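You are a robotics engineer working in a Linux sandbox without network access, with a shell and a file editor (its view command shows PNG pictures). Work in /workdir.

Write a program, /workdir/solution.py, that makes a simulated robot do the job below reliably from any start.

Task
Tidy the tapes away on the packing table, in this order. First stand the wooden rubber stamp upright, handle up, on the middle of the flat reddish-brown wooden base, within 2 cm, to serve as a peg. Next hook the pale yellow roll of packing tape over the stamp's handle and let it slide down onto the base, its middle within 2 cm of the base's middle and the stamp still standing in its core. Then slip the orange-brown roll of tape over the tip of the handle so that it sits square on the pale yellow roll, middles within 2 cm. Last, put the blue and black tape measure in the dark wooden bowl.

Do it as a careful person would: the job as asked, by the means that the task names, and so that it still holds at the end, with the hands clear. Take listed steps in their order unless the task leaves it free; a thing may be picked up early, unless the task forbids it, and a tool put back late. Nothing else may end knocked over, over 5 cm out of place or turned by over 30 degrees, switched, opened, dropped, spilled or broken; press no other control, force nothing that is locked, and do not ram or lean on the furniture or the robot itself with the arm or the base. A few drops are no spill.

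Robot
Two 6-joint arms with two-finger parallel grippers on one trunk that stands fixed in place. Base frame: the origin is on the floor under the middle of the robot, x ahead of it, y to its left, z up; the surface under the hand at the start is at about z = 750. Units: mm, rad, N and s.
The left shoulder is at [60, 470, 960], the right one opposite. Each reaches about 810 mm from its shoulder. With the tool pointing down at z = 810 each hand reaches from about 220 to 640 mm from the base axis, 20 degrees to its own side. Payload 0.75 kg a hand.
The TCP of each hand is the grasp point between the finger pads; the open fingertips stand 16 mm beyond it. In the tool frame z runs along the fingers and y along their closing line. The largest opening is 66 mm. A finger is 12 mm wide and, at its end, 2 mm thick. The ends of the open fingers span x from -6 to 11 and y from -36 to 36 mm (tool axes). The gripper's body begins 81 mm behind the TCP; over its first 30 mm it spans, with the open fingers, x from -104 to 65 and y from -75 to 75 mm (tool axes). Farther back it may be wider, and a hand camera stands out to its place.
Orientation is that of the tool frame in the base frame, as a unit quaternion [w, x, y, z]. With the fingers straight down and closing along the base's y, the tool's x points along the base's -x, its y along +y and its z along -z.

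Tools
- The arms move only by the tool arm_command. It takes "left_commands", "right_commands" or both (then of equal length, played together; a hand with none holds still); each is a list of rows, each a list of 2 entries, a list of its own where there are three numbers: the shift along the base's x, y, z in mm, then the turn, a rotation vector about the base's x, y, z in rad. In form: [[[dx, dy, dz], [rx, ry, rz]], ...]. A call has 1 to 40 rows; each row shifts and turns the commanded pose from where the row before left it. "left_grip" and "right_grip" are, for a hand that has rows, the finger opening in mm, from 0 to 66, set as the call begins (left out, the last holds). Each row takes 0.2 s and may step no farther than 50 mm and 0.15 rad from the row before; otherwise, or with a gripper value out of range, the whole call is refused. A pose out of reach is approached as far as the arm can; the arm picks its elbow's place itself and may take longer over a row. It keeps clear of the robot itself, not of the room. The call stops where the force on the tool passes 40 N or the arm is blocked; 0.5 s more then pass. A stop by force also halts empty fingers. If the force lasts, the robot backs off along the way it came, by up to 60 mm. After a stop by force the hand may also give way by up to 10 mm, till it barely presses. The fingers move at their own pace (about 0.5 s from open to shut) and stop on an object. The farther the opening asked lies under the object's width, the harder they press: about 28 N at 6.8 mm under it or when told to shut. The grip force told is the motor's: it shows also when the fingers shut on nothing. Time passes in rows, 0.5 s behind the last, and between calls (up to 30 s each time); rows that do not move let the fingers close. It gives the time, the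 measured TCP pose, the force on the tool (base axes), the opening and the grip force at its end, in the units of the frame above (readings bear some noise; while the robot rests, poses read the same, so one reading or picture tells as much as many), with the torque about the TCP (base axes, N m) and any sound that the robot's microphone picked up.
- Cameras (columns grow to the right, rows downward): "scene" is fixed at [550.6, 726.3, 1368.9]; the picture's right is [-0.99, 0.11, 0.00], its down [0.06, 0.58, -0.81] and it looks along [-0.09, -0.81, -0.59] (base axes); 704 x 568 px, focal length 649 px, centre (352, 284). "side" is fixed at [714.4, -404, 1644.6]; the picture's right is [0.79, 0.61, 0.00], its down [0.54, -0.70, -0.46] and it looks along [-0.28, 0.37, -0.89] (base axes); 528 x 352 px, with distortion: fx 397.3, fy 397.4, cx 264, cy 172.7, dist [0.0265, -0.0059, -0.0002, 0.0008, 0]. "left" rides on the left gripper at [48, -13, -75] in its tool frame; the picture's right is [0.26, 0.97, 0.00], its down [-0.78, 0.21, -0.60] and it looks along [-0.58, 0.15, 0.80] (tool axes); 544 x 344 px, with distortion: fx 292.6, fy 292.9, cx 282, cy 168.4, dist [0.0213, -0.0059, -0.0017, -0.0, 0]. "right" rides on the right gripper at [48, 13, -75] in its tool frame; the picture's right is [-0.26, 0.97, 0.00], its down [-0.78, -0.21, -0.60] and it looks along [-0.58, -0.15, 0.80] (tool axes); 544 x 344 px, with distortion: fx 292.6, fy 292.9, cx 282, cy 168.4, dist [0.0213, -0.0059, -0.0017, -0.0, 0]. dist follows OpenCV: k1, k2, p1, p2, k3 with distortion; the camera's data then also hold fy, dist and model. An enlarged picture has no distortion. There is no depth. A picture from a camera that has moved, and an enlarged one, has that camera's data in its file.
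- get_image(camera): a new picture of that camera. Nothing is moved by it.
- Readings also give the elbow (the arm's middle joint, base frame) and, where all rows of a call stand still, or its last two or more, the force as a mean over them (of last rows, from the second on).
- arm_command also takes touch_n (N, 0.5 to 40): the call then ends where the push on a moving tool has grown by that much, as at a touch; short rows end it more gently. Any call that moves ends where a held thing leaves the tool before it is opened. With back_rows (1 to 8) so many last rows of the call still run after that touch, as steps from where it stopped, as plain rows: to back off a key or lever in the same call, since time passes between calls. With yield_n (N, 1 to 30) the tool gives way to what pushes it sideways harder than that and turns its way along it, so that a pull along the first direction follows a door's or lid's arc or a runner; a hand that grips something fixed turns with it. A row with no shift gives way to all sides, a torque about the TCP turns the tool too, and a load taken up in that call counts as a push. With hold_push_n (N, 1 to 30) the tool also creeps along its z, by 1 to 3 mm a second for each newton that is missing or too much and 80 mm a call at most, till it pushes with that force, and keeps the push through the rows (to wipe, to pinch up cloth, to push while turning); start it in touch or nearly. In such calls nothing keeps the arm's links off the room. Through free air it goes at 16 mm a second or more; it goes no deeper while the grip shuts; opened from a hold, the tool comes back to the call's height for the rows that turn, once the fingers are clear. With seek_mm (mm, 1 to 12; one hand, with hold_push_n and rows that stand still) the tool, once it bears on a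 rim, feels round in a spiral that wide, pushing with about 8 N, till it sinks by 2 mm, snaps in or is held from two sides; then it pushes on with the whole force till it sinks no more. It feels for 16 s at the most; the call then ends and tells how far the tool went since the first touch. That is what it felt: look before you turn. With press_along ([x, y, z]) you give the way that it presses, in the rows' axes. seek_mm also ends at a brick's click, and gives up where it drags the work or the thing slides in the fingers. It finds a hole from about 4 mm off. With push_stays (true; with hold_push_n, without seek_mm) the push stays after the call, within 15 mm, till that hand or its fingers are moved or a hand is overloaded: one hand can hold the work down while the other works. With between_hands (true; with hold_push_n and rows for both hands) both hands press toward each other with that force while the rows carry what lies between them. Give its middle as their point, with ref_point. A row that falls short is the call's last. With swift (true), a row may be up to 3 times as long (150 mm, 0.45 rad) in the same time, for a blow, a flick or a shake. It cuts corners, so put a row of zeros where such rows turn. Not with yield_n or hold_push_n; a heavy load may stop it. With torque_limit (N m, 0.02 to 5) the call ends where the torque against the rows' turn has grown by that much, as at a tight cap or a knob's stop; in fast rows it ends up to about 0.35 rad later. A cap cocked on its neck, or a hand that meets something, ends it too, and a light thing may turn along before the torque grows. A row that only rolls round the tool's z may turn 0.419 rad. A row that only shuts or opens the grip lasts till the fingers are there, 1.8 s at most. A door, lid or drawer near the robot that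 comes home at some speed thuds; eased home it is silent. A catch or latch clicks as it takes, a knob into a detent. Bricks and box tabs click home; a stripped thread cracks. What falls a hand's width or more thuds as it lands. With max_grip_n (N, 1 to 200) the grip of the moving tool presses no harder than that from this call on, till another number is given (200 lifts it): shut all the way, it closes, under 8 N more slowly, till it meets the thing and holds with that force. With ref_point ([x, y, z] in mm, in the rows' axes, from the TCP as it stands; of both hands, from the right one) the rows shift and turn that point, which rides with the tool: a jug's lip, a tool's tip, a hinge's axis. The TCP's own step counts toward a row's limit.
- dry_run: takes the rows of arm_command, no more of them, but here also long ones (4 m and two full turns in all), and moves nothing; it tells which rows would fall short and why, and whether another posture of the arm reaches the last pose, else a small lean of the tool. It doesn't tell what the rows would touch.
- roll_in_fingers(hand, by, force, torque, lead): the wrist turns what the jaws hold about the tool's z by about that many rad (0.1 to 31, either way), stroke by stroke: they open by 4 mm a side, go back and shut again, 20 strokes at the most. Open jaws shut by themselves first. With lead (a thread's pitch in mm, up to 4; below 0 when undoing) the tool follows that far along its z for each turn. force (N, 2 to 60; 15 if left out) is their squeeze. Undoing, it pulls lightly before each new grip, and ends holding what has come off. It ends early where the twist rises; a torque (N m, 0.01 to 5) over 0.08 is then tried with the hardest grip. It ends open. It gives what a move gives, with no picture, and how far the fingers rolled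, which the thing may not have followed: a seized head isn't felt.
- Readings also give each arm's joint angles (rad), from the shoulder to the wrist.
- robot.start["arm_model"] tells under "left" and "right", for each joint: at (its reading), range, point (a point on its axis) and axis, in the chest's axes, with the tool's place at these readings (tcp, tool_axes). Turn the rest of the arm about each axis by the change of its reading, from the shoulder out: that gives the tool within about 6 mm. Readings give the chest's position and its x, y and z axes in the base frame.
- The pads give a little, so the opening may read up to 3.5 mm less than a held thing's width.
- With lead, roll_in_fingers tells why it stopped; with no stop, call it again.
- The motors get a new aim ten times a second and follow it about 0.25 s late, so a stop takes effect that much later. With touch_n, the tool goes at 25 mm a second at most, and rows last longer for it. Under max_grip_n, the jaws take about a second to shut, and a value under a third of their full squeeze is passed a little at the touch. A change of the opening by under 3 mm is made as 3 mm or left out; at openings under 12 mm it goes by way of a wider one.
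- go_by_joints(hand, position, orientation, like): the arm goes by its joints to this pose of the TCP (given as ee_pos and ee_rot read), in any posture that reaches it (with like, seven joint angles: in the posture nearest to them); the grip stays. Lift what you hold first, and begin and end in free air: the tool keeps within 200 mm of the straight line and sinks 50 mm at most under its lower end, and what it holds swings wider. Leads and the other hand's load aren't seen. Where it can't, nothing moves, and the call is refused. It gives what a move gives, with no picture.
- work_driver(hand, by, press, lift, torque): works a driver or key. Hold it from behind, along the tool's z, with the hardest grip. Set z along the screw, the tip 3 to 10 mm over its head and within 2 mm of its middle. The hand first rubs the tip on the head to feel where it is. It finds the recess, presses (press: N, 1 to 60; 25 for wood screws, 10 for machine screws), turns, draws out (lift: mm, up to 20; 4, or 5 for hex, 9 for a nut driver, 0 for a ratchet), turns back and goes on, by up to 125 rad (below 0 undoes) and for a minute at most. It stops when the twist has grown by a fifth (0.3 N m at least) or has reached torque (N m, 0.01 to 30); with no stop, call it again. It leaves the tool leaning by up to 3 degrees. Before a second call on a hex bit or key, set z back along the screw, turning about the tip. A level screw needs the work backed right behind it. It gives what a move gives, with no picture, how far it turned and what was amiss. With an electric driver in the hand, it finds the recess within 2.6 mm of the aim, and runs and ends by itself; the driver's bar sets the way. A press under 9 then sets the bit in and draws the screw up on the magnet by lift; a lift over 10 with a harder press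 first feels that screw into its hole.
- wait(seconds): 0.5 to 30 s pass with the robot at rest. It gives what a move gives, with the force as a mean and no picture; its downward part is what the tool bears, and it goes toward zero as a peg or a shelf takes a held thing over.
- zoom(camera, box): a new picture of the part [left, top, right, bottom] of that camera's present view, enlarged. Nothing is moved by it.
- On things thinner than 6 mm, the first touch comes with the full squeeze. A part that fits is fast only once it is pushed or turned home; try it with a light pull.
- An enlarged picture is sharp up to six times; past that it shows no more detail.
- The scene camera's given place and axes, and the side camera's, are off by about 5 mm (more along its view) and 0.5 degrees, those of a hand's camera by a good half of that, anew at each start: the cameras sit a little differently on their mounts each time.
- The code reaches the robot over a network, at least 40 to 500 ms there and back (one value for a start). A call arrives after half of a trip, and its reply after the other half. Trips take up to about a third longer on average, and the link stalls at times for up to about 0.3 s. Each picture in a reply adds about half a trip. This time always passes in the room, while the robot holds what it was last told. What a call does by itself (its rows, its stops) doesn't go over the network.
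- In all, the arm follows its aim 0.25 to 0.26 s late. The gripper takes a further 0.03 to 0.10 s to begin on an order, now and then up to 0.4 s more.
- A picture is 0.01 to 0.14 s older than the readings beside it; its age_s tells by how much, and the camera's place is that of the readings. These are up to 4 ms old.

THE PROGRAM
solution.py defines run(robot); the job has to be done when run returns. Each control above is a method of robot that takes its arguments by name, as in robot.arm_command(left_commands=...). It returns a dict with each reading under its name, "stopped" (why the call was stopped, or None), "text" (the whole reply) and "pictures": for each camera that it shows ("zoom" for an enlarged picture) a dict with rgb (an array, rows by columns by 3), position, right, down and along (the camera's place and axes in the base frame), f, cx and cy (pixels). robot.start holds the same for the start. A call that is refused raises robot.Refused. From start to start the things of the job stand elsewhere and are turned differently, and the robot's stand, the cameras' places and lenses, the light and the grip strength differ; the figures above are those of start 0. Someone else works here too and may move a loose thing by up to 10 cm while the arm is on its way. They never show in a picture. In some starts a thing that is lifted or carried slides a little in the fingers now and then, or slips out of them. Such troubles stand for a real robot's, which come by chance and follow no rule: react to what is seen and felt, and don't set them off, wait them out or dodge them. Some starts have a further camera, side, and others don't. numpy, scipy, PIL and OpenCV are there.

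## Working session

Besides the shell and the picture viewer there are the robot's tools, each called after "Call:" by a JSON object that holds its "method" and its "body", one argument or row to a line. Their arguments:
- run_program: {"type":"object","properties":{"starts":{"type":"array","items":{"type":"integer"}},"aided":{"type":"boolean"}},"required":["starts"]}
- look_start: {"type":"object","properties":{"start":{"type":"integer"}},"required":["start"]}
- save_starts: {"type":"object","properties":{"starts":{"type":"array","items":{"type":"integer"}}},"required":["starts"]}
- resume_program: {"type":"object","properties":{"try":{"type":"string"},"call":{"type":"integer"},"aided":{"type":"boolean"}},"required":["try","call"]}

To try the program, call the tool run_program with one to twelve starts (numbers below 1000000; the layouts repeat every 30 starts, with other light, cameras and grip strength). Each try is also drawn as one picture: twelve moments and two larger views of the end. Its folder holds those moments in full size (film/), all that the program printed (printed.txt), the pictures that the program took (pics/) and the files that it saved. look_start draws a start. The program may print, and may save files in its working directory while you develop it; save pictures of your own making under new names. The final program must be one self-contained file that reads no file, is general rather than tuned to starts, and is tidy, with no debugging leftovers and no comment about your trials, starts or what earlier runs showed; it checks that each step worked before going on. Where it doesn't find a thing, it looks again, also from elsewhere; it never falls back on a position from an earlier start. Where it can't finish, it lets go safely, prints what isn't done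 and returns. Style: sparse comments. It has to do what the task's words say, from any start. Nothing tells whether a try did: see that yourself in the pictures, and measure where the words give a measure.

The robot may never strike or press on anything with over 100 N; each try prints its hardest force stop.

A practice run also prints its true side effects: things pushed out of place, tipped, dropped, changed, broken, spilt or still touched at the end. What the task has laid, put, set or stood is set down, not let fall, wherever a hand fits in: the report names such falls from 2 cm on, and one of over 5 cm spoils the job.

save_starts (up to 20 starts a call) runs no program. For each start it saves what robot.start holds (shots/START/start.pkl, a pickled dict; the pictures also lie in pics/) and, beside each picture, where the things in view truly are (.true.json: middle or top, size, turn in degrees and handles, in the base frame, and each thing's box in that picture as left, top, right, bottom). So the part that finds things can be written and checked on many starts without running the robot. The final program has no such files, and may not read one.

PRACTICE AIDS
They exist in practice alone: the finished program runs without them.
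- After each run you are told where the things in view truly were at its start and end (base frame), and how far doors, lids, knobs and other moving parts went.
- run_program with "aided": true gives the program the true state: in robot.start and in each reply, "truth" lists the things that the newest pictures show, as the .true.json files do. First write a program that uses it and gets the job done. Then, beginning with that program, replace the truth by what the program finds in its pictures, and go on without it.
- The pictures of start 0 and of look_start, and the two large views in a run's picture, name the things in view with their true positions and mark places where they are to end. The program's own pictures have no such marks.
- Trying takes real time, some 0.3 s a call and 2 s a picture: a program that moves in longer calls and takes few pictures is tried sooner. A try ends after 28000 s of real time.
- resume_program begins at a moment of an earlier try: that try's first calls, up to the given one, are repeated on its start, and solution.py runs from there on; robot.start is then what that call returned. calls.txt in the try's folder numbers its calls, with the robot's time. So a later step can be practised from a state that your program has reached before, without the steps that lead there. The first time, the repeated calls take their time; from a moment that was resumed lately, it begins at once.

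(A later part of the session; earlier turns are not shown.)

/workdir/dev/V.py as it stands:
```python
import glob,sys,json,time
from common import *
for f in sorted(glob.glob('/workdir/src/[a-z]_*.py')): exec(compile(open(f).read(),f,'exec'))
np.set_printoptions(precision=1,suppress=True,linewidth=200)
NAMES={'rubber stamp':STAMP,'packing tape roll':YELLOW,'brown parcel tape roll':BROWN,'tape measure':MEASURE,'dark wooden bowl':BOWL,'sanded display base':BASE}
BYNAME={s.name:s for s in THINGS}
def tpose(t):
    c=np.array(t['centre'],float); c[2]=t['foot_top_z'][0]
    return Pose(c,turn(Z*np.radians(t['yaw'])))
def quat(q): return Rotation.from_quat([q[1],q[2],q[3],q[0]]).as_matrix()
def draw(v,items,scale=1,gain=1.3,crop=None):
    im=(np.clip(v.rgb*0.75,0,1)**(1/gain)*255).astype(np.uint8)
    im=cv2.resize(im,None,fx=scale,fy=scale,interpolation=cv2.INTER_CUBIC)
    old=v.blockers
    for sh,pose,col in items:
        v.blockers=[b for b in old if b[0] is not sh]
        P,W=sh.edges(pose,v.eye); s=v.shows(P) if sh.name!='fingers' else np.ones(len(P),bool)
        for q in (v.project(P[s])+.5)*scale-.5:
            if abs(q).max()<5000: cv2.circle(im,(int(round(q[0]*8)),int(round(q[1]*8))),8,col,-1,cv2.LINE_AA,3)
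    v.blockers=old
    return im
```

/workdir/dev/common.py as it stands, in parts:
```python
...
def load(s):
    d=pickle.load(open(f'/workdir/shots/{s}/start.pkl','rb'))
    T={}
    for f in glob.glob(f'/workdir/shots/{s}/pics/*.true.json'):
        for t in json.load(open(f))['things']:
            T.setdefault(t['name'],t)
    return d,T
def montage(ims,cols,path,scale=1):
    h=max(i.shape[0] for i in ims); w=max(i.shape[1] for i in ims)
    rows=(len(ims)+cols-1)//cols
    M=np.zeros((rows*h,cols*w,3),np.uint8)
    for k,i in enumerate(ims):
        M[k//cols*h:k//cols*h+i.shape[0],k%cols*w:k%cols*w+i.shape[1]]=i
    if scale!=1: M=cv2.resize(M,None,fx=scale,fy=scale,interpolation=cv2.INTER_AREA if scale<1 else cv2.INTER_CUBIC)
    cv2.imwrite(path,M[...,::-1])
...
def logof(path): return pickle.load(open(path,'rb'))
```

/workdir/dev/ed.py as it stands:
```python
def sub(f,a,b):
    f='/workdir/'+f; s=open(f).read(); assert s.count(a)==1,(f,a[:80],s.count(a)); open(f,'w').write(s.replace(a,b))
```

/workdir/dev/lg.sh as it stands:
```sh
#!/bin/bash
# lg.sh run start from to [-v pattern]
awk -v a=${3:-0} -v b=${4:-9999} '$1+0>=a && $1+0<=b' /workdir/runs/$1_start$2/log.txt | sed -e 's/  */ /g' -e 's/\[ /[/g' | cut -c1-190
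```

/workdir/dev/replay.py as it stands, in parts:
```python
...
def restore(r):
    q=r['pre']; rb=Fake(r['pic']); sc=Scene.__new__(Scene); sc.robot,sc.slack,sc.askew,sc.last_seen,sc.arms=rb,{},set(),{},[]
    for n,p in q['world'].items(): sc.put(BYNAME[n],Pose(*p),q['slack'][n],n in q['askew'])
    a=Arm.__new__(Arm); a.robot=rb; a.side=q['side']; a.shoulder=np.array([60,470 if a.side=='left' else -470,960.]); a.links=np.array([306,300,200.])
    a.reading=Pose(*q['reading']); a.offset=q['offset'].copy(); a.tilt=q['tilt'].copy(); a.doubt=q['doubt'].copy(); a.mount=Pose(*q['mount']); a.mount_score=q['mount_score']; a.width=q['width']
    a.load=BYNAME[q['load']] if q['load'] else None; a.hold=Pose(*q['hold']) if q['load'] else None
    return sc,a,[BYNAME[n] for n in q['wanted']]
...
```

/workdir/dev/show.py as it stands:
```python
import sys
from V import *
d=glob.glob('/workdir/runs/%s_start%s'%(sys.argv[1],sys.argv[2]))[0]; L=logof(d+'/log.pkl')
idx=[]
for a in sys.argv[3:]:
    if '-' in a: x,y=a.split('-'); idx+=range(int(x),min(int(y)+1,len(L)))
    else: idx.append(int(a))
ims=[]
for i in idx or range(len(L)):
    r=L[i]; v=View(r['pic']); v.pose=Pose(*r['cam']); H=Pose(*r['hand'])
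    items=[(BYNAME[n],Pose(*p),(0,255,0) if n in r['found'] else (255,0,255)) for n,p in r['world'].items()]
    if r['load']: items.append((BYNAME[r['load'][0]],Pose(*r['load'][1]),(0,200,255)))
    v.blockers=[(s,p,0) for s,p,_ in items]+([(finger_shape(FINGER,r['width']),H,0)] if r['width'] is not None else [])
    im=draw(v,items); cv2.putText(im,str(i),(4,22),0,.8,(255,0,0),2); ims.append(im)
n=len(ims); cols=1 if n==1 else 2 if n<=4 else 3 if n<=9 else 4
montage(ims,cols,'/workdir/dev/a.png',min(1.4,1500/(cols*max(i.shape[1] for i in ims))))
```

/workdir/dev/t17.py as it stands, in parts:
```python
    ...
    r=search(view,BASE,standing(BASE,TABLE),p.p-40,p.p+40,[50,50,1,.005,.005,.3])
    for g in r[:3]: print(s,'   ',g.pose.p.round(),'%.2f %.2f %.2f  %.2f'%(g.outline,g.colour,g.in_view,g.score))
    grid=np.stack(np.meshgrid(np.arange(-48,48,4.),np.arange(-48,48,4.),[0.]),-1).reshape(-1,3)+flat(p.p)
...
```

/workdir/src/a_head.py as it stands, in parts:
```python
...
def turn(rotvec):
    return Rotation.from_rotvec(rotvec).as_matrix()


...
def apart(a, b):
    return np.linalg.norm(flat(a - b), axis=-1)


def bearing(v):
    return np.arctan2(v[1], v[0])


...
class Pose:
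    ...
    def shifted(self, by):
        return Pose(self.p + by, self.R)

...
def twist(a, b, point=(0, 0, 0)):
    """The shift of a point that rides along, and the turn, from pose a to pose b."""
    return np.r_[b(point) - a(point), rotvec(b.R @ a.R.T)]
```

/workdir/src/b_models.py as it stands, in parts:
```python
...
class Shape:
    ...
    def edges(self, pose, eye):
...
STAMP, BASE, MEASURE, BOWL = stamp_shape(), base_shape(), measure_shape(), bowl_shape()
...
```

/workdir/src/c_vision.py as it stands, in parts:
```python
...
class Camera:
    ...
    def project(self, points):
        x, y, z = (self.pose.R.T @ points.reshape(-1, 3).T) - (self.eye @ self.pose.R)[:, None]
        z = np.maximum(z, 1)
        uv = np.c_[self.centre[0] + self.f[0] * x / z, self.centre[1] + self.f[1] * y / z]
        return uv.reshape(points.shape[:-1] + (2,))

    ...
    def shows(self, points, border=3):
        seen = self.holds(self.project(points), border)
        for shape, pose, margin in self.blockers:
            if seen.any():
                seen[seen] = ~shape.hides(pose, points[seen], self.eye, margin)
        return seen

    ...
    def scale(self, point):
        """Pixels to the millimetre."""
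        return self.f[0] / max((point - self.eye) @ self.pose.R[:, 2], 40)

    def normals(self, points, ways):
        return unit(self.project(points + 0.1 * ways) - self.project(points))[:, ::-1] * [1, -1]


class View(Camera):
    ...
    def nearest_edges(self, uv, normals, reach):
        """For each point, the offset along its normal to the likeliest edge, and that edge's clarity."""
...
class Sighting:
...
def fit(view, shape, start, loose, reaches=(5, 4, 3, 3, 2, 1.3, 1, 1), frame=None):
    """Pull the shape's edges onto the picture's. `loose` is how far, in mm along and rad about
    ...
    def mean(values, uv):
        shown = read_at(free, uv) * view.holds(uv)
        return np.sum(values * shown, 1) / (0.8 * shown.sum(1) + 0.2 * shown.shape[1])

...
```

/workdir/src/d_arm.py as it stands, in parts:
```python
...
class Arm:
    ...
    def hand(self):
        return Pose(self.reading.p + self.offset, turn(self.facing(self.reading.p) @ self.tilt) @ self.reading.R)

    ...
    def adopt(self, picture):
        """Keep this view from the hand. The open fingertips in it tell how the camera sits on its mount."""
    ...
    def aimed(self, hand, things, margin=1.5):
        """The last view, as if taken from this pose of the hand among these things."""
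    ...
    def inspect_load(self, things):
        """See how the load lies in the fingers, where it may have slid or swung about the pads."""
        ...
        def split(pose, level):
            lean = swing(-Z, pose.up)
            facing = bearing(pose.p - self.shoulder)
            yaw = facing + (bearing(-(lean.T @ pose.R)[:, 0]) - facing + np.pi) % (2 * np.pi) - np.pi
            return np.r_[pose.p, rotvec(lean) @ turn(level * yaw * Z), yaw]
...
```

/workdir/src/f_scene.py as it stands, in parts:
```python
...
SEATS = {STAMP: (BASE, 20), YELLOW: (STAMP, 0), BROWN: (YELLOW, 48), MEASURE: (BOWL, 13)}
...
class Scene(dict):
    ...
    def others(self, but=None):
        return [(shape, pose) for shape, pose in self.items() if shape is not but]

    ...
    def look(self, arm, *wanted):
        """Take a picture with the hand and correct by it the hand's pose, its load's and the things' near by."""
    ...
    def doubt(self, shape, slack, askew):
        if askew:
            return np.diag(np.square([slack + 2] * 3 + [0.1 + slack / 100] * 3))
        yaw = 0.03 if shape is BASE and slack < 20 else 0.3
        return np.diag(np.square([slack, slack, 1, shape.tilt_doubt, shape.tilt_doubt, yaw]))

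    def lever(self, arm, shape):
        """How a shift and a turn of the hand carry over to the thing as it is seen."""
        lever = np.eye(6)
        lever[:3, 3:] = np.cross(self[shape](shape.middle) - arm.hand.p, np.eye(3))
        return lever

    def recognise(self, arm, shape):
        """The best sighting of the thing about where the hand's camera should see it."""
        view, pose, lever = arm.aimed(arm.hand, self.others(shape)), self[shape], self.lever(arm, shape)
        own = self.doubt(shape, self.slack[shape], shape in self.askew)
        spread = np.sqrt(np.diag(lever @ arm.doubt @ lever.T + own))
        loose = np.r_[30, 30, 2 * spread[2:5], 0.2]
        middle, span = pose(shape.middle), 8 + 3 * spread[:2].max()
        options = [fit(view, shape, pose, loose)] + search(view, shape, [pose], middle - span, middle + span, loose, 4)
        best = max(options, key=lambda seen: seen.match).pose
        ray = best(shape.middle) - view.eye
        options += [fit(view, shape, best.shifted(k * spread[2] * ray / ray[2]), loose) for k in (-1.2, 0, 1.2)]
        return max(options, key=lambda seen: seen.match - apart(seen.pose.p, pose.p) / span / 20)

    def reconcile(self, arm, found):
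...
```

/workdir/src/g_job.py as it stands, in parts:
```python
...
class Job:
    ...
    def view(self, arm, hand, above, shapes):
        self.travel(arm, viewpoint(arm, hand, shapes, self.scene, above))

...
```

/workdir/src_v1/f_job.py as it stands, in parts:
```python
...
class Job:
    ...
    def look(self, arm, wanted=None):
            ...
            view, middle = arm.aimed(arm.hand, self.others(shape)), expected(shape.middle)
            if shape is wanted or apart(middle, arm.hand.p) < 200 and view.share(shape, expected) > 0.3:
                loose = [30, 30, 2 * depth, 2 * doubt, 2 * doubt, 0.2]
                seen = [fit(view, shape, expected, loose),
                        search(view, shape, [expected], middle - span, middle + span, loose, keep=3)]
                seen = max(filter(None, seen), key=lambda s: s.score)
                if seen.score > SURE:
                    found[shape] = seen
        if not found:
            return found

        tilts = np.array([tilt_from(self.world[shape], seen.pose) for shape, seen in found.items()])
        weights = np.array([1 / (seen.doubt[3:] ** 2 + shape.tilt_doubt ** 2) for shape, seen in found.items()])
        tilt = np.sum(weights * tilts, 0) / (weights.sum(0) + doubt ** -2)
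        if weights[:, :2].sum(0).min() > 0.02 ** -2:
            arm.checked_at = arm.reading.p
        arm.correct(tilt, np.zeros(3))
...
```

View /workdir/dev/a.png

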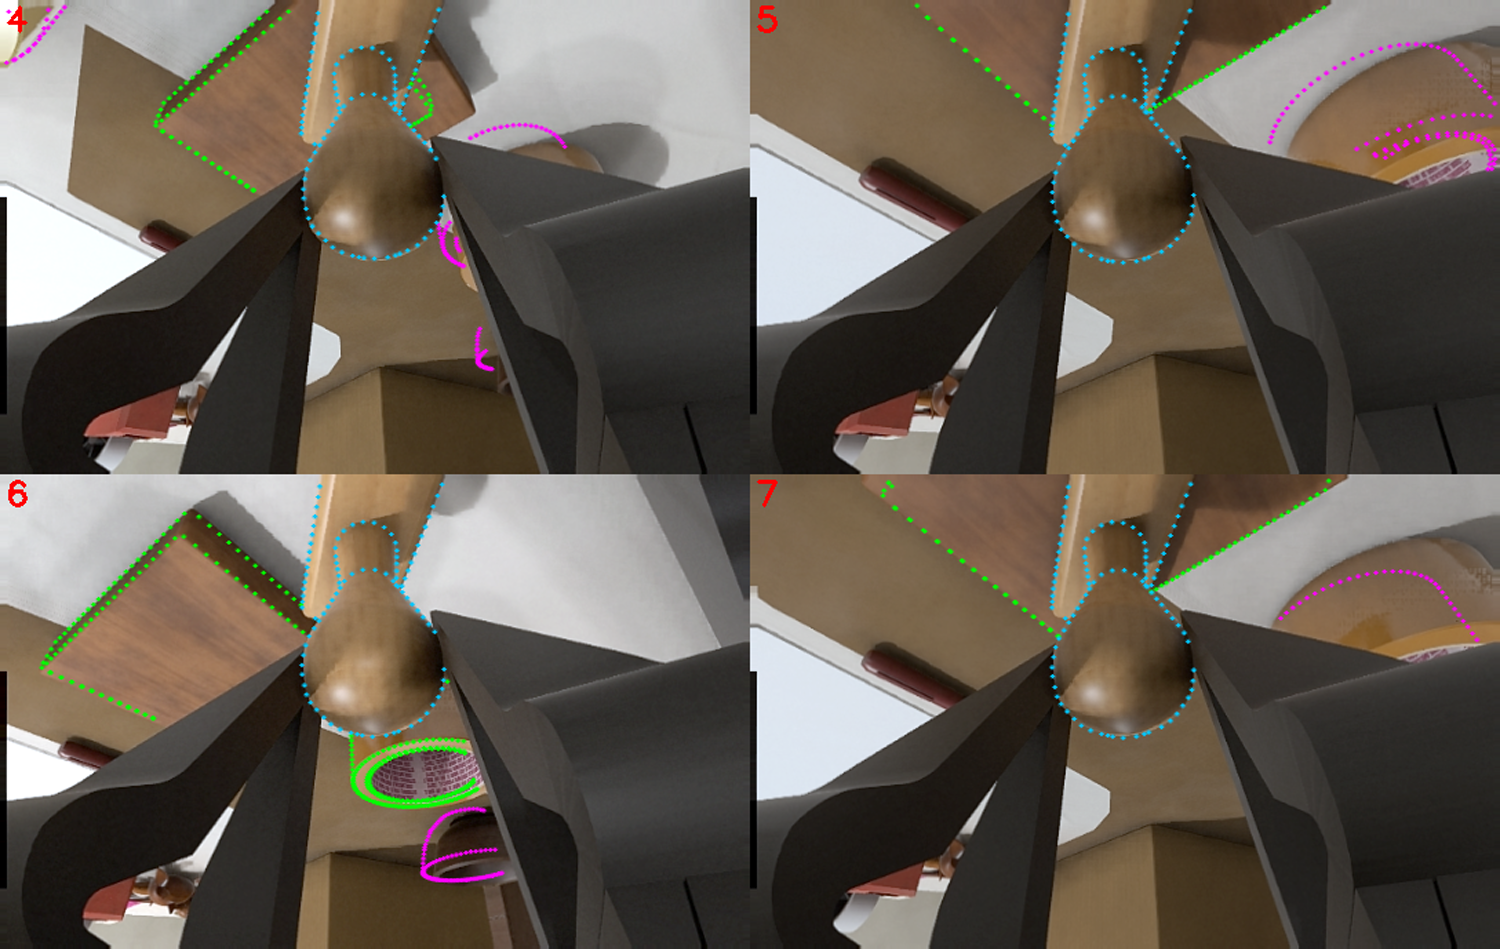

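```bash
cd /workdir/dev; export OMP_NUM_THREADS=1; cat replay.py; python replay.py 020:123:4,6 -v -d | cut -c1-200
```

```text
# replay logged looks: replay.py run[:start[:idx,idx]] ... ; -v prints each; -d draws
from V import *
class Fake:
    def __init__(s,pic): s.pic=pic; s.start={'pictures':{}}
    def get_image(s,camera): return {'pictures':{camera:s.pic}}
def restore(r):
    q=r['pre']; rb=Fake(r['pic']); sc=Scene.__new__(Scene); sc.robot,sc.slack,sc.askew,sc.last_seen,sc.arms=rb,{},set(),{},[]
    for n,p in q['world'].items(): sc.put(BYNAME[n],Pose(*p),q['slack'][n],n in q['askew'])
    a=Arm.__new__(Arm); a.robot=rb; a.side=q['side']; a.shoulder=np.array([60,470 if a.side=='left' else -470,960.]); a.links=np.array([306,300,200.])
    a.reading=Pose(*q['reading']); a.offset=q['offset'].copy(); a.tilt=q['tilt'].copy(); a.doubt=q['doubt'].copy(); a.mount=Pose(*q['mount']); a.mount_score=q['mount_score']; a.width=q['width']
    a.load=BYNAME[q['load']] if q['load'] else None; a.hold=Pose(*q['hold']) if q['load'] else None
    return sc,a,[BYNAME[n] for n in q['wanted']]
if __name__=='__main__':
    args=[a for a in sys.argv[1:] if a[0]!='-']; V='-v' in sys.argv; D='-d' in sys.argv
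    rel={}; ims=[]; M=[]
    hunts=[]; h0=Scene.hunt
    def h(self,view,shape,*a):
        r=h0(self,view,shape,*a); hunts.append((shape.name[:5],r)); return r
    Scene.hunt=h
    for arg in args:
        run,*rest=arg.split(':')
        for d in sorted(glob.glob('/workdir/runs/%s_start%s'%(run,rest[0] if rest else '*'))):
            if not glob.glob(d+'/log.pkl'): continue
            L=logof(d+'/log.pkl')
            for i,r in enumerate(L):
                if not r['side'] or len(rest)>1 and str(i) not in rest[1].split(','): continue
                sc,a,w=restore(r); hunts.clear(); found=sc.look(a,*w); T=r['truth']
                txt='%s #%d '%(d.split('/')[-1],i)+' '.join('%s%s %.2f/%.2f/%.2f'%(s.name[:5],'~' if s in sc.askew else '',g.outline,g.colour,g.in_view) for s,g in found.items())
                M+=[(s.name,g.match) for s,g in found.items()]
                odd=bool(hunts)
                if hunts: txt+=' HUNT %s'%hunts
                for s in found:
                    if s.name in T and np.linalg.norm(sc[s](s.middle)-T[s.name]['centre'])>30: txt+=' WRONG '+s.name; odd=True
                if a.load:
                    sup=SEATS[a.load][0]; P=a.hand@a.hold
                    if set(pile_under(a.load))&set(found) and sup in sc and sup.name in T and a.load.name in T:
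                        est=P(a.load.middle)-sc[sup](sup.middle); e=(est-np.array(T[a.load.name]['centre'])+T[sup.name]['centre'])@turn(bearing(a.hand.R[:,1])*Z)
                        rel.setdefault((a.load.name[:5],'near' if apart(est,0*Z)<30 else 'far'),[]).append(np.r_[e,np.degrees(angle(P.up,Z))-T[a.load.name]['tilt']]); txt+=' REL %s'%e
                        odd|=np.linalg.norm(e)>8
                if V or odd: print(txt)
                if D:
                    v=a.view; items=[(s,p,(0,255,0) if s in found else (255,0,255)) for s,p in sc.items()]+([(a.load,a.hand@a.hold,(0,200,255))] if a.load else [])
                    a.aimed(a.hand,sc.others()); im=draw(v,items); cv2.putText(im,str(i),(4,22),0,.8,(255,0,0),2); ims.append(im)
    for k,v in sorted(rel.items()): v=np.array(v); print(k,len(v),'mean',v.mean(0),'sd',v.std(0))
    if not V:
        for s in THINGS: print(s.name,np.round(np.percentile([m for n,m in M if n==s.name] or [0],[0,10,50]),2).tolist(),end='; ')
    if D: n=len(ims); cols=1 if n==1 else 2 if n<=4 else 3; montage(ims,cols,'/workdir/dev/a.png',min(1.4,1500/(cols*544)))
020_start123 #4 base 0.87/0.99/0.49 REL [16.1 17.1 23.9]
020_start123 #6 base 0.82/0.97/0.72 brown 0.81/0.94/0.56 REL [ 4.8 10.  15.8]
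('stamp', 'far') 2 mean [10.4 13.5 19.8 -0.6] sd [5.6 3.5 4.1 1. ]
```

```bash
cd /workdir/dev; export OMP_NUM_THREADS=1; cat > t26.py <<'E'
from replay import *
import V
run,start,i,name=sys.argv[1],sys.argv[2],int(sys.argv[3]),sys.argv[4]
r=logof('/workdir/runs/%s_start%s/log.pkl'%(run,start))[i]; sc,a,w=restore(r); sh=BYNAME[name]
a.adopt(r['pic']); 
if a.load: a.inspect_load(sc.others())
_f=V.fit; got=[]
def f(view,shape,*x,**k):
    s=_f(view,shape,*x,**k); got.append(s); return s
V.fit=f
best=sc.recognise(a,sh); lever=sc.lever(a,sh); own=sc.doubt(sh,sc.slack[sh],False); C=lever@a.doubt@lever.T+own
print('spread',np.sqrt(np.diag(C))*[1,1,1,57,57,57])
T=r['truth']; 
if a.load: print('true diff', (a.hand@a.hold)(a.load.middle)-T[a.load.name]['centre']+T[name]['centre']-sc[sh](sh.middle))
ims=[]
for s in got:
    d=twist(sc[sh],s.pose,sh.middle)
    print('*' if s is best else ' ',d*[1,1,1,57,57,57],'%.2f/%.2f/%.2f m %.2f chi %.1f'%(s.outline,s.colour,s.in_view,s.match,d@np.linalg.solve(C+s.doubt,d)),np.sqrt(np.diag(s.doubt))[:3])
    ims.append(draw(a.view,[(sh,s.pose,(0,255,0))]))
montage(ims[:9],3,'/workdir/dev/a.png',0.92)
E
python t26.py 020 123 6 base; python t26.py 020 123 4 base
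```

```text
spread [4.4 5.4 5.1 3.3 3.2 2.2]
true diff [-21.1 -13.5  25. ]
  [-14.8  -2.1  14.4   2.1   3.6   0.5] 0.57/0.97/0.69 m 0.57 chi 19.5 [1.8 0.3 1.8]
  [-15.4  -6.4  14.2   1.7   3.6   0.7] 0.84/0.97/0.71 m 0.84 chi 20.8 [1.8 0.2 1.8]
  [10.1 -8.1  4.1  0.4 -1.  -0.2] 0.82/0.98/0.76 m 0.81 chi 7.7 [3.3 0.2 3.3]
  [-16.   -6.4  14.8   1.7   3.7   0.8] 0.85/0.97/0.70 m 0.85 chi 22.6 [1.8 0.2 1.8]
* [-16.2  -6.4  15.1   1.7   3.8   0.8] 0.85/0.97/0.70 m 0.85 chi 23.3 [1.8 0.2 1.8]
  [-17.7  -7.4  17.6   5.5   2.8   2.9] 0.61/0.97/0.67 m 0.61 chi 34.9 [1.7 0.2 1.7]
spread [9.2 9.4 6.1 3.4 3.4 3.2]
true diff [ 3.  -2.6  8.8]
  [ 6.7  3.9 -9.9  5.2 -9.5  0.6] 0.50/0.98/0.49 m 0.49 chi 13.0 [0.7 0.5 1.2]
  [5.3 2.5 7.8 2.2 1.6 2.7] 0.79/0.99/0.50 m 0.79 chi 3.5 [0.6 0.4 1. ]
  [24.7  3.7 -6.7  1.1  0.9  2.6] 0.81/0.99/0.48 m 0.81 chi 10.7 [1.1 0.5 1.7]
* [ 28.9   5.3 -14.9  -0.4  -3.9   1.2] 0.86/0.99/0.49 m 0.86 chi 17.2 [1.2 0.5 1.9]
  [24.8  3.8 -6.8  1.1  0.9  2.6] 0.82/0.99/0.48 m 0.81 chi 10.8 [1.1 0.5 1.7]
  [23.8  3.4 -5.1  1.4  1.8  2.8] 0.82/0.99/0.48 m 0.82 chi 10.3 [1.2 0.5 1.9]
```

View /workdir/dev/a.png

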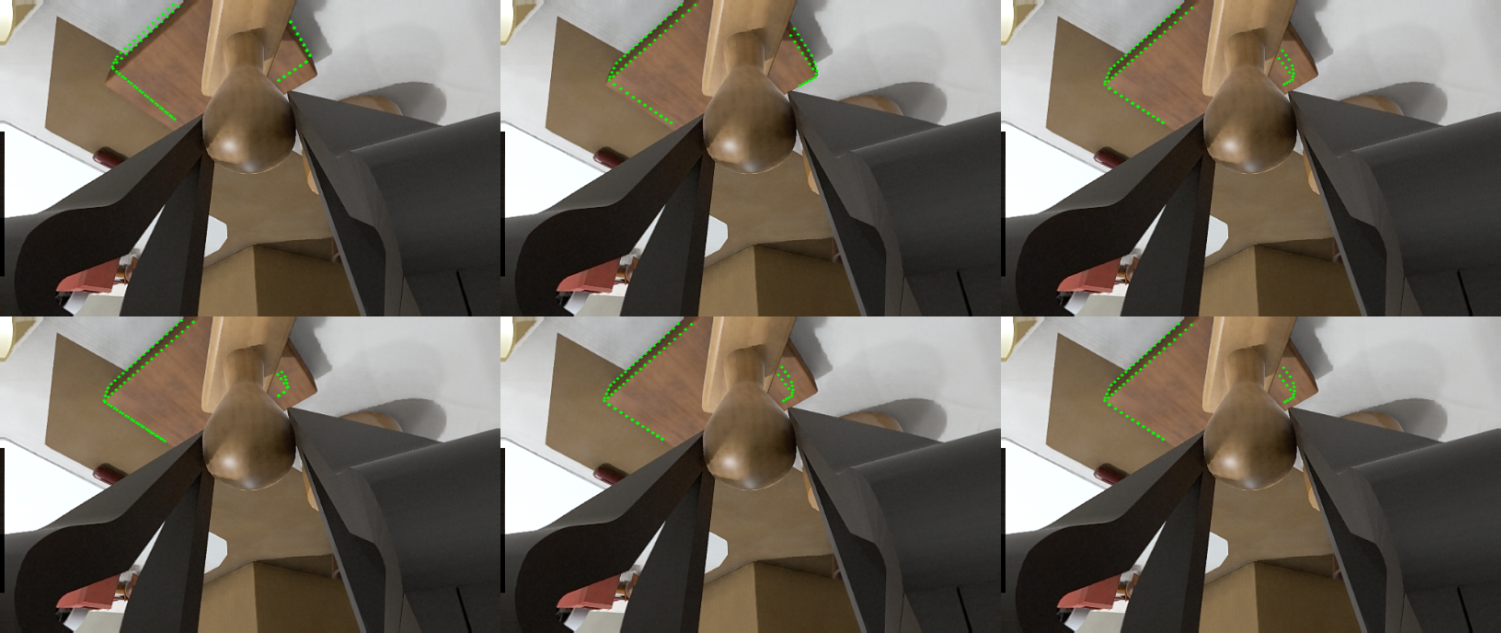

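```bash
cd /workdir/dev; export OMP_NUM_THREADS=1; cat >> t26.py <<'E'
if len(sys.argv)>5:
    ims=[]
    for k in map(int,sys.argv[5:]):
        s=got[k]; view=a.view; P,W=sh.edges(s.pose,view.eye); seen=view.shows(P); P,W=P[seen],W[seen]; scale=view.scale(s.pose(sh.middle)); slack=max(1.2,.7*scale)
        uv=view.project(P); N=view.normals(P,W); o,c=view.nearest_edges(uv,N,1.5*slack); cr=np.minimum(1.3*c,1)/(1+(o/slack)**4)
        im=cv2.resize((np.clip(view.rgb*.75,0,1)**(1/1.3)*255).astype(np.uint8),None,fx=3,fy=3,interpolation=cv2.INTER_CUBIC)
        for q,x in zip(uv,cr): cv2.circle(im,tuple(int(t) for t in (q+.5)*3),3,(int(255*(1-x)),int(255*x),0),-1)
        ims.append(im[:520,200:1250])
    cv2.imwrite('a.png',np.vstack(ims)[...,::-1])
E
python t26.py 020 123 4 base 1 3 >/dev/null
```

```text
(no output)
```

View /workdir/dev/a.png

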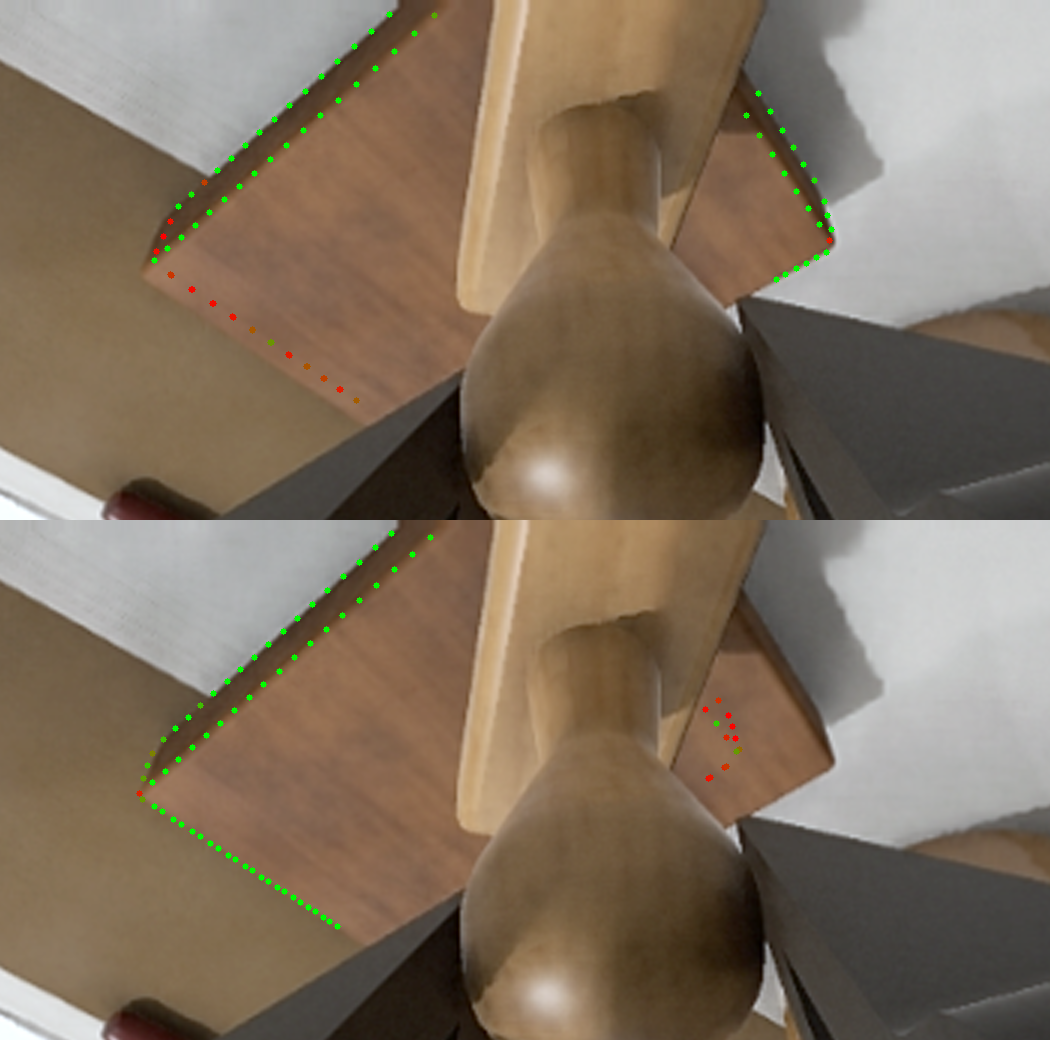

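```bash
cd /workdir/dev; export OMP_NUM_THREADS=1; cp ../src/f_scene.py /tmp/f_old.py
cat > t27.py <<'E'
# first far look at each support with a load: error of the relative place
from replay import *
rows={}; t0=time.time()
for d in sorted(glob.glob('/workdir/runs/01[5-8]_start*')+glob.glob('/workdir/runs/02*_start*')):
    if not glob.glob(d+'/log.pkl'): continue
    L=logof(d+'/log.pkl')
    for i,r in enumerate(L):
        if not r['side'] or not r['pre']['load'] or r['pre']['load'] not in sys.argv[1].replace('_',' ').split(','): continue
        sup=SEATS[BYNAME[r['pre']['load']]][0]
        if sup.name not in r['pre']['wanted'] or r['pre']['slack'].get(sup.name,0)<(2 if sup in (BASE,BOWL) else 0): continue
        sc,a,w=restore(r); found=sc.look(a,*w); T=r['truth']
        if sup in found:
            P=a.hand@a.hold; est=P(a.load.middle)-sc[sup](sup.middle); e=(est-np.array(T[a.load.name]['centre'])+T[sup.name]['centre'])@turn(bearing(a.hand.R[:,1])*Z)
            rows.setdefault(sup.name,[]).append(np.r_[e,found[sup].match,found[sup].in_view])
            if np.linalg.norm(e)>6: print(d[14:],i,e,'%.2f %.2f'%(found[sup].match,found[sup].in_view))
        else: print(d[14:],i,'not found')
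for k,v in rows.items(): v=np.array(v); print(k,len(v),v[:,:3].mean(0),v[:,:3].std(0),'match %.3f'%v[:,3].mean(),'in view',np.percentile(v[:,4],[0,10,50]).round(2).tolist())
print(time.time()-t0)
E
python t27.py stamp
python - <<'E'
from ed import sub
sub('src/f_scene.py','''        best = max(options, key=lambda seen: seen.match).pose
        ray = best(shape.middle) - view.eye
        options += [fit(view, shape, best.shifted(k * spread[2] * ray / ray[2]), loose) for k in (-1.2, 0, 1.2)]
        return max(options, key=lambda seen: seen.match - apart(seen.pose.p, pose.p) / span / 20)
''','''        # A fit may stick on grain or shadow, so the best ones are shaken and fitted again.
        ray, shaken = middle - view.eye, []
        for _ in range(3):
            fresh = [seen for seen in options if all(np.linalg.norm(seen.pose.p - p) > 4 for p in shaken)]
            if fresh and max(options, key=merit).match < 0.92:
                best = max(fresh, key=merit).pose
                shaken.append(best.p)
                options += [fit(view, shape, best.shifted(way * shift), loose, (3, 3, 2, 1.3, 1, 1))
                            for shift in (4 * X, 4 * Y, 1.2 * spread[2] * ray / ray[2]) for way in (1, -1)]
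        return max(options, key=merit)
''')
sub('src/f_scene.py','''        view, pose, lever = arm.aimed(arm.hand, self.others(shape)), self[shape], self.lever(arm, shape)
''','''        def merit(seen):
            return seen.match - min(np.linalg.norm(twist(pose, seen.pose, shape.middle) / spread) / 60, 0.08)

        view, pose, lever = arm.aimed(arm.hand, self.others(shape)), self[shape], self.lever(arm, shape)
''')
E
python t27.py stamp
```

```text
020_start123 4 [16.1 17.1 23.9] 0.87 0.49
base 18 [1.6 1.  1.5] [3.7 4.1 5.6] match 0.938 in view [0.35, 0.45, 0.55]
18.090152263641357
base 18 [0.7 0.2 0.1] [1.5 1.2 1.4] match 0.942 in view [0.35, 0.45, 0.55]
22.94866156578064
```

```bash
cd /workdir/dev; export OMP_NUM_THREADS=1; timeout 570 python replay.py 015 020:123 020:158 | cut -c1-200
```

```text
015_start17 #14 stamp 0.75/0.68/0.66 yello 0.85/0.91/0.68 base 0.73/0.18/0.48 HUNT [('base', 0)]
015_start4 #18 base 0.75/0.35/0.47 yello 0.80/0.77/0.41 brown 0.91/0.98/0.36 HUNT [('brown', np.float64(0.54247137943348))]
015_start4 #25 brown 0.78/0.92/0.82 base 0.75/0.40/0.42 HUNT [('base', 0)]
015_start6 #28 bowl 0.74/0.69/0.78 tape ~ 0.65/0.66/0.86 HUNT [('tape ', 0)]
020_start123 #5 base 0.97/0.93/0.25 REL [ 8.4 22.5 23.7]
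020_start123 #6 base 0.97/0.97/0.68 brown~ 0.92/0.95/0.52 REL [-2.6  9.2 11.7]
020_start123 #7 base 0.90/0.96/0.29 REL [ 2.9 10.6 11.5]
020_start123 #8 base 0.84/0.96/0.30 REL [1.9 8.7 9.3]
020_start123 #27 tape ~ 0.81/0.99/0.50 HUNT [('tape ', np.float64(0.5920566006994932))]
020_start158 #25 bowl 0.92/0.99/0.20 tape ~ 0.84/0.98/0.45 HUNT [('tape ', np.float64(0.5071537468855032))]
020_start158 #29 bowl~ 0.88/0.78/0.23 WRONG bowl REL [25.3 13.8 12.1]
('brown', 'far') 8 mean [ 0.4  0.8 -0.4 -0.1] sd [1.2 3.  1.3 0.8]
('brown', 'near') 4 mean [-1.2  0.5 -1.  -0.4] sd [0.9 0.9 0.8 0.3]
('stamp', 'far') 10 mean [1.1 1.1 0.8 0.1] sd [1.6 2.9 3.8 0.8]
('stamp', 'near') 16 mean [ 1.5  3.4  2.7 -0.4] sd [2.3 5.8 6.5 0.5]
('tape ', 'far') 9 mean [ 1.5  0.9  3.6 27.9] sd [ 8.8  5.   4.4 40.5]
('tape ', 'near') 8 mean [-0.9  0.5  0.3 11.3] sd [ 1.4  1.9  2.4 33. ]
('yello', 'far') 8 mean [0.4 0.5 0.6 0.2] sd [1.4 1.2 1.2 0.9]
('yello', 'near') 13 mean [-0.3  0.8  1.8 -0. ] sd [0.9 1.2 1.3 0.9]
base [0.52, 0.75, 0.92]; bowl [0.65, 0.69, 0.79]; stamp [0.64, 0.68, 0.78]; yellow roll [0.62, 0.76, 0.83]; brown roll [0.73, 0.78, 0.85]; tape measure [0.6, 0.68, 0.76]; 
```

```bash
cd /workdir/dev; ./lg.sh 020 146 0 400 | awk '$1+0>=108' | cut -c1-170 | sed 's/the force on the tool passed its limit.*/FORCE/' | grep -v "^... TRUE.*tilt 0 foot 750" | head -100
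```

```text
108 mv l 6 [67 -35 -16] -> [513.2 394.6 863.2] F [-14 1 1] w 65.9 
109 mv l 2 [-3 2 -17] -> [514. 394.5 850.8] F [1 -1 6] w 65.9 
110 #27 bowl 0.88/0.47/0.43 tape 0.69/0.95/0.51 | dtilt [0.1 -0.2 1. ] doff [1.8 0.1 -1. ]
111 mv l 7 [-4 0 -51] -> [509.5 394.6 798.2] F [0 0 6] w 65.9 
112 mv l 3 [0 0 0] -> [510.3 394.6 798.2] F [-5 -1 5] w 31.9 
113 mv l 5 [9 0 49] -> [509.5 394.8 821.6] F [0 -1 -12] w 31.9 
113 TRUE tape [512, 395, 807] yaw 129 tilt 1 foot 773
114 #28 | dtilt [0. 0. 0.] doff [0. 0. 0.]
114 load [3.4 0.1 14.6] d [-1.8 0.1 3.4] tilt 0.8 0.77/0.80/0.71
115 mv l 5 [-2 0 68] -> [512.6 394.8 893.7] F [6 -1 3] w 0.0 stopped in row 5 (left hand): the held thing left the tool; the commanded pose is now the measured one
115 TRUE tape [547, 429, 766] yaw 125 tilt 90 foot 750
115 TROUBLE the left arm stopped in row 5 (left hand): the held thing left the tool; the commanded pose is now the measured one
115 RECOVER
116 mv l 3 [0 0 0] -> [512.5 394.8 893.6] F [6 -1 1] w 11.9 
116 FIND tape measure
117 hunt tape 0
117 #29 NO-tape | dtilt [0. 0. 0.] doff [0. 0. 0.]
118 mv l 12 [-89 28 104] -> [423.9 421.6 992.1] F [0 -1 -8] w 11.9 
119 hunt tape 0
119 #30 NO-tape | dtilt [0. 0. 0.] doff [0. 0. 0.]
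120 mv l 10 [-134 68 49] -> [294.3 491. 1049.4] F [12 1 3] w 11.9 
121 hunt tape 0.6437609702767975 tape ~89 [545 428 766]
122 hunt tape 0 tape ~89 [545 428 766]
122 #31 world base [334 29 760] bowl [568 202 778] stamp [336 28 809] yello [339 29 794] brown [339 31 842] tape ~89 [545 428 766] missing []
122 PICK tape measure
123 mv l 3 [0 0 0] -> [291.2 491.1 1050.9] F [5 0 3] w 65.9 
124 mv l 29 [252 -58 -199] -> [542.7 433.5 853.9] F [-2 0 4] w 65.9 
125 #32 tape ~ 0.70/0.92/1.00 | dtilt [0.5 -0.7 0. ] doff [0.6 0.6 1.4]
125 TROUBLE the tape measure lies otherwise than it seemed
125 RECOVER
125 PICK tape measure
125 STOPOVERS tape measure
125 PICK tape measure
125 TROUBLE the tape measure cannot be grasped as it seems to lie
125 RECOVER
125 FIND tape measure
126 hunt tape 0
126 #33 NO-tape | dtilt [0. 0. 0.] doff [0. 0. 0.]
127 mv l 3 [6 1 42] -> [543.1 433.1 873. ] F [1 0 -9] w 65.9 
128 mv l 30 [-126 -12 108] -> [425.8 422.6 992.1] F [16 -2 2] w 65.9 
129 hunt tape 0.5665344796481622 tape ~91 [553 438 770]
129 #34 tape ~ 0.67/0.94/1.00 | dtilt [-0. -0. -0.] doff [-0. 0. 0.1]
129 PICK tape measure
130 mv l 3 [0 0 0] -> [424.4 422.3 992.6] F [9 -2 -1] w 65.9 
131 mv l 30 [126 22 -147] -> [549.4 443. 857.1] F [2 0 5] w 65.9 
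132 hunt tape 0 tape ~91 [554 438 770]
132 #35 tape ~ 0.58/0.93/1.00 | dtilt [-0.4 -0.9 0. ] doff [6.4 8.1 6.5]
133 mv l 3 [0 0 0] -> [548.5 443.6 854.6] F [-2 0 4] w 65.9 
134 mv l 4 [15 -45 -25] -> [560.8 401.1 828.7] F [-10 1 4] w 65.9 
135 mv l 2 [-5 0 -20] -> [558.6 400.2 813.1] F [2 0 5] w 65.9 
136 #36 tape ~ 0.69/0.91/1.00 | dtilt [0.6 0.8 -1. ] doff [2.1 -0.4 1. ]
137 mv l 7 [-2 3 -55] -> [558.6 400.1 763.3] F [-2 2 14] w 64.8 
138 mv l 2 [2 -1 6] -> [558.7 400.1 763.3] F [1 1 10] w 65.3 
139 mv l 5 [-2 17 15] -> [553.4 410.8 763.7] F [13 -4 -5] w 65.9 
140 mv l 2 [-9 6 -21] -> [553. 412.1 763.7] F [6 -6 8] w 65.9 
141 mv l 3 [0 0 0] -> [552.8 413.9 763.8] F [4 -5 9] w 63.2 
141 TRUE tape [548, 431, 766] yaw 126 tilt 90 foot 750
142 mv l 5 [11 1 51] -> [547.8 423. 780.2] F [0 -1 -13] w 63.2 
142 TRUE tape [543, 439, 783] yaw 127 tilt 92 foot 765
143 #37 | dtilt [0. 0. 0.] doff [0. 0. 0.]
143 load [-13.6 -2. -7.2] d [2.4 -0.7 -1.4] tilt 90.9 0.75/0.93/0.89
143 PLACE left bowl
144 mv l 6 [-2 0 85] -> [550.7 423.2 866.9] F [8 1 -12] w 61.6 
144 TRUE tape [544, 440, 870] yaw 130 tilt 91 foot 853
145 mv l 40 [-32 -138 -20] -> [523. 289.7 867.8] F [-12 7 0] w 61.6 
145 TRUE tape [522, 276, 875] yaw -79 tilt 104 foot 837
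146 mv l 20 [-10 -48 0] -> [513.3 242.5 867.9] F [-10 9 0] w 61.6 
146 TRUE tape [497, 235, 867] yaw -141 tilt 86 foot 848
147 mv l 3 [-3 2 -29] -> [511.2 241.8 842.6] F [2 -2 2] w 61.6 
147 TRUE tape [495, 235, 842] yaw -140 tilt 88 foot 824
148 #38 bowl 0.77/0.87/0.31 | dtilt [-0.4 2.1 -2.1] doff [-10.6 -3.6 -5.9]
148 load [-15.4 -1.5 -8.5] d [-1.7 0.4 -1.2] tilt 87.3 0.74/0.85/0.80 REL dist 85 err [-1.1 -0.2 2.8] true tilt 88
149 mv l 5 [67 -36 10] -> [575.2 208.3 845.3] F [-18 12 -2] w 61.6 
149 TRUE tape [560, 201, 846] yaw -139 tilt 92 foot 826
150 mv l 2 [0 -3 -6] -> [576.9 208.2 839.6] F [-16 11 1] w 61.6 
150 TRUE tape [562, 200, 840] yaw -139 tilt 92 foot 821
151 #39 bowl 0.96/0.84/0.27 | dtilt [-0.1 -0.2 1. ] doff [-0.2 -2.2 -2.1]
151 load [-15.9 -1.3 -8.3] d [-0.5 0.2 0.2] tilt 90.5 0.75/0.95/0.80 REL dist 12 err [0.3 -2.3 -0.1] true tilt 92
152 mv l 2 [0 2 23] -> [575.1 210. 837.9] F [21 -14 -8] w 61.6 
152 TRUE tape [560, 203, 838] yaw -141 tilt 92 foot 819
153 mv l 4 [-3 7 -43] -> [575.5 212.5 822. ] F [-2 0 3] w 61.6 
153 TRUE tape [560, 205, 822] yaw -141 tilt 92 foot 803
154 #40 | dtilt [0. 0. 0.] doff [0. 0. 0.]
154 load [-15.4 -1.6 -8.5] d [0.5 -0.3 -0.3] tilt 90.6 0.77/0.96/0.81
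155 mv l 2 [2 -3 0] -> [575.8 210.5 819.6] F [-17 12 0] w 61.6 
155 TRUE tape [560, 203, 820] yaw -140 tilt 93 foot 800
156 mv l 5 [-2 3 -20] -> [576.1 212.3 806.6] F [-2 2 6] w 61.6 
156 TRUE tape [561, 205, 807] yaw -140 tilt 93 foot 787
156 TRUE bowl [570, 202, 780] yaw 173 tilt 2 foot 748
157 mv l 3 [1 -6 -5] -> [578.6 210.6 806. ] F [-12 11 10] w 61.6 
157 TRUE tape [563, 203, 806] yaw -140 tilt 93 foot 786
158 mv l 2 [1 1 5] -> [578.8 210.5 806. ] F [-16 12 3] w 61.6 
159 mv l 3 [0 0 0] -> [578.7 209.9 805.7] F [-11 8 6] w 65.9 
159 TRUE tape [566, 206, 799] yaw -136 tilt 83 foot 769
160 mv l 8 [6 -4 83] -> [580.1 208. 859.9] F [1 1 -9] w 65.9 
160 TRUE tape [565, 205, 793] yaw -138 tilt 81 foot 770
160 INSPECT tape measure
161 mv l 3 [0 0 0] -> [580.4 207.6 860.8] F [1 -1 -8] w 65.9 
162 mv l 2 [0 0 13] -> [580.9 207.3 873. ] F [0 -2 -8] w 65.9 
163 mv l 2 [8 11 3] -> [587.4 217.3 876.5] F [6 -4 -7] w 65.9 
```

```bash
cd /workdir/dev; python show.py 020 146 32-37
```

```text
(no output)
```

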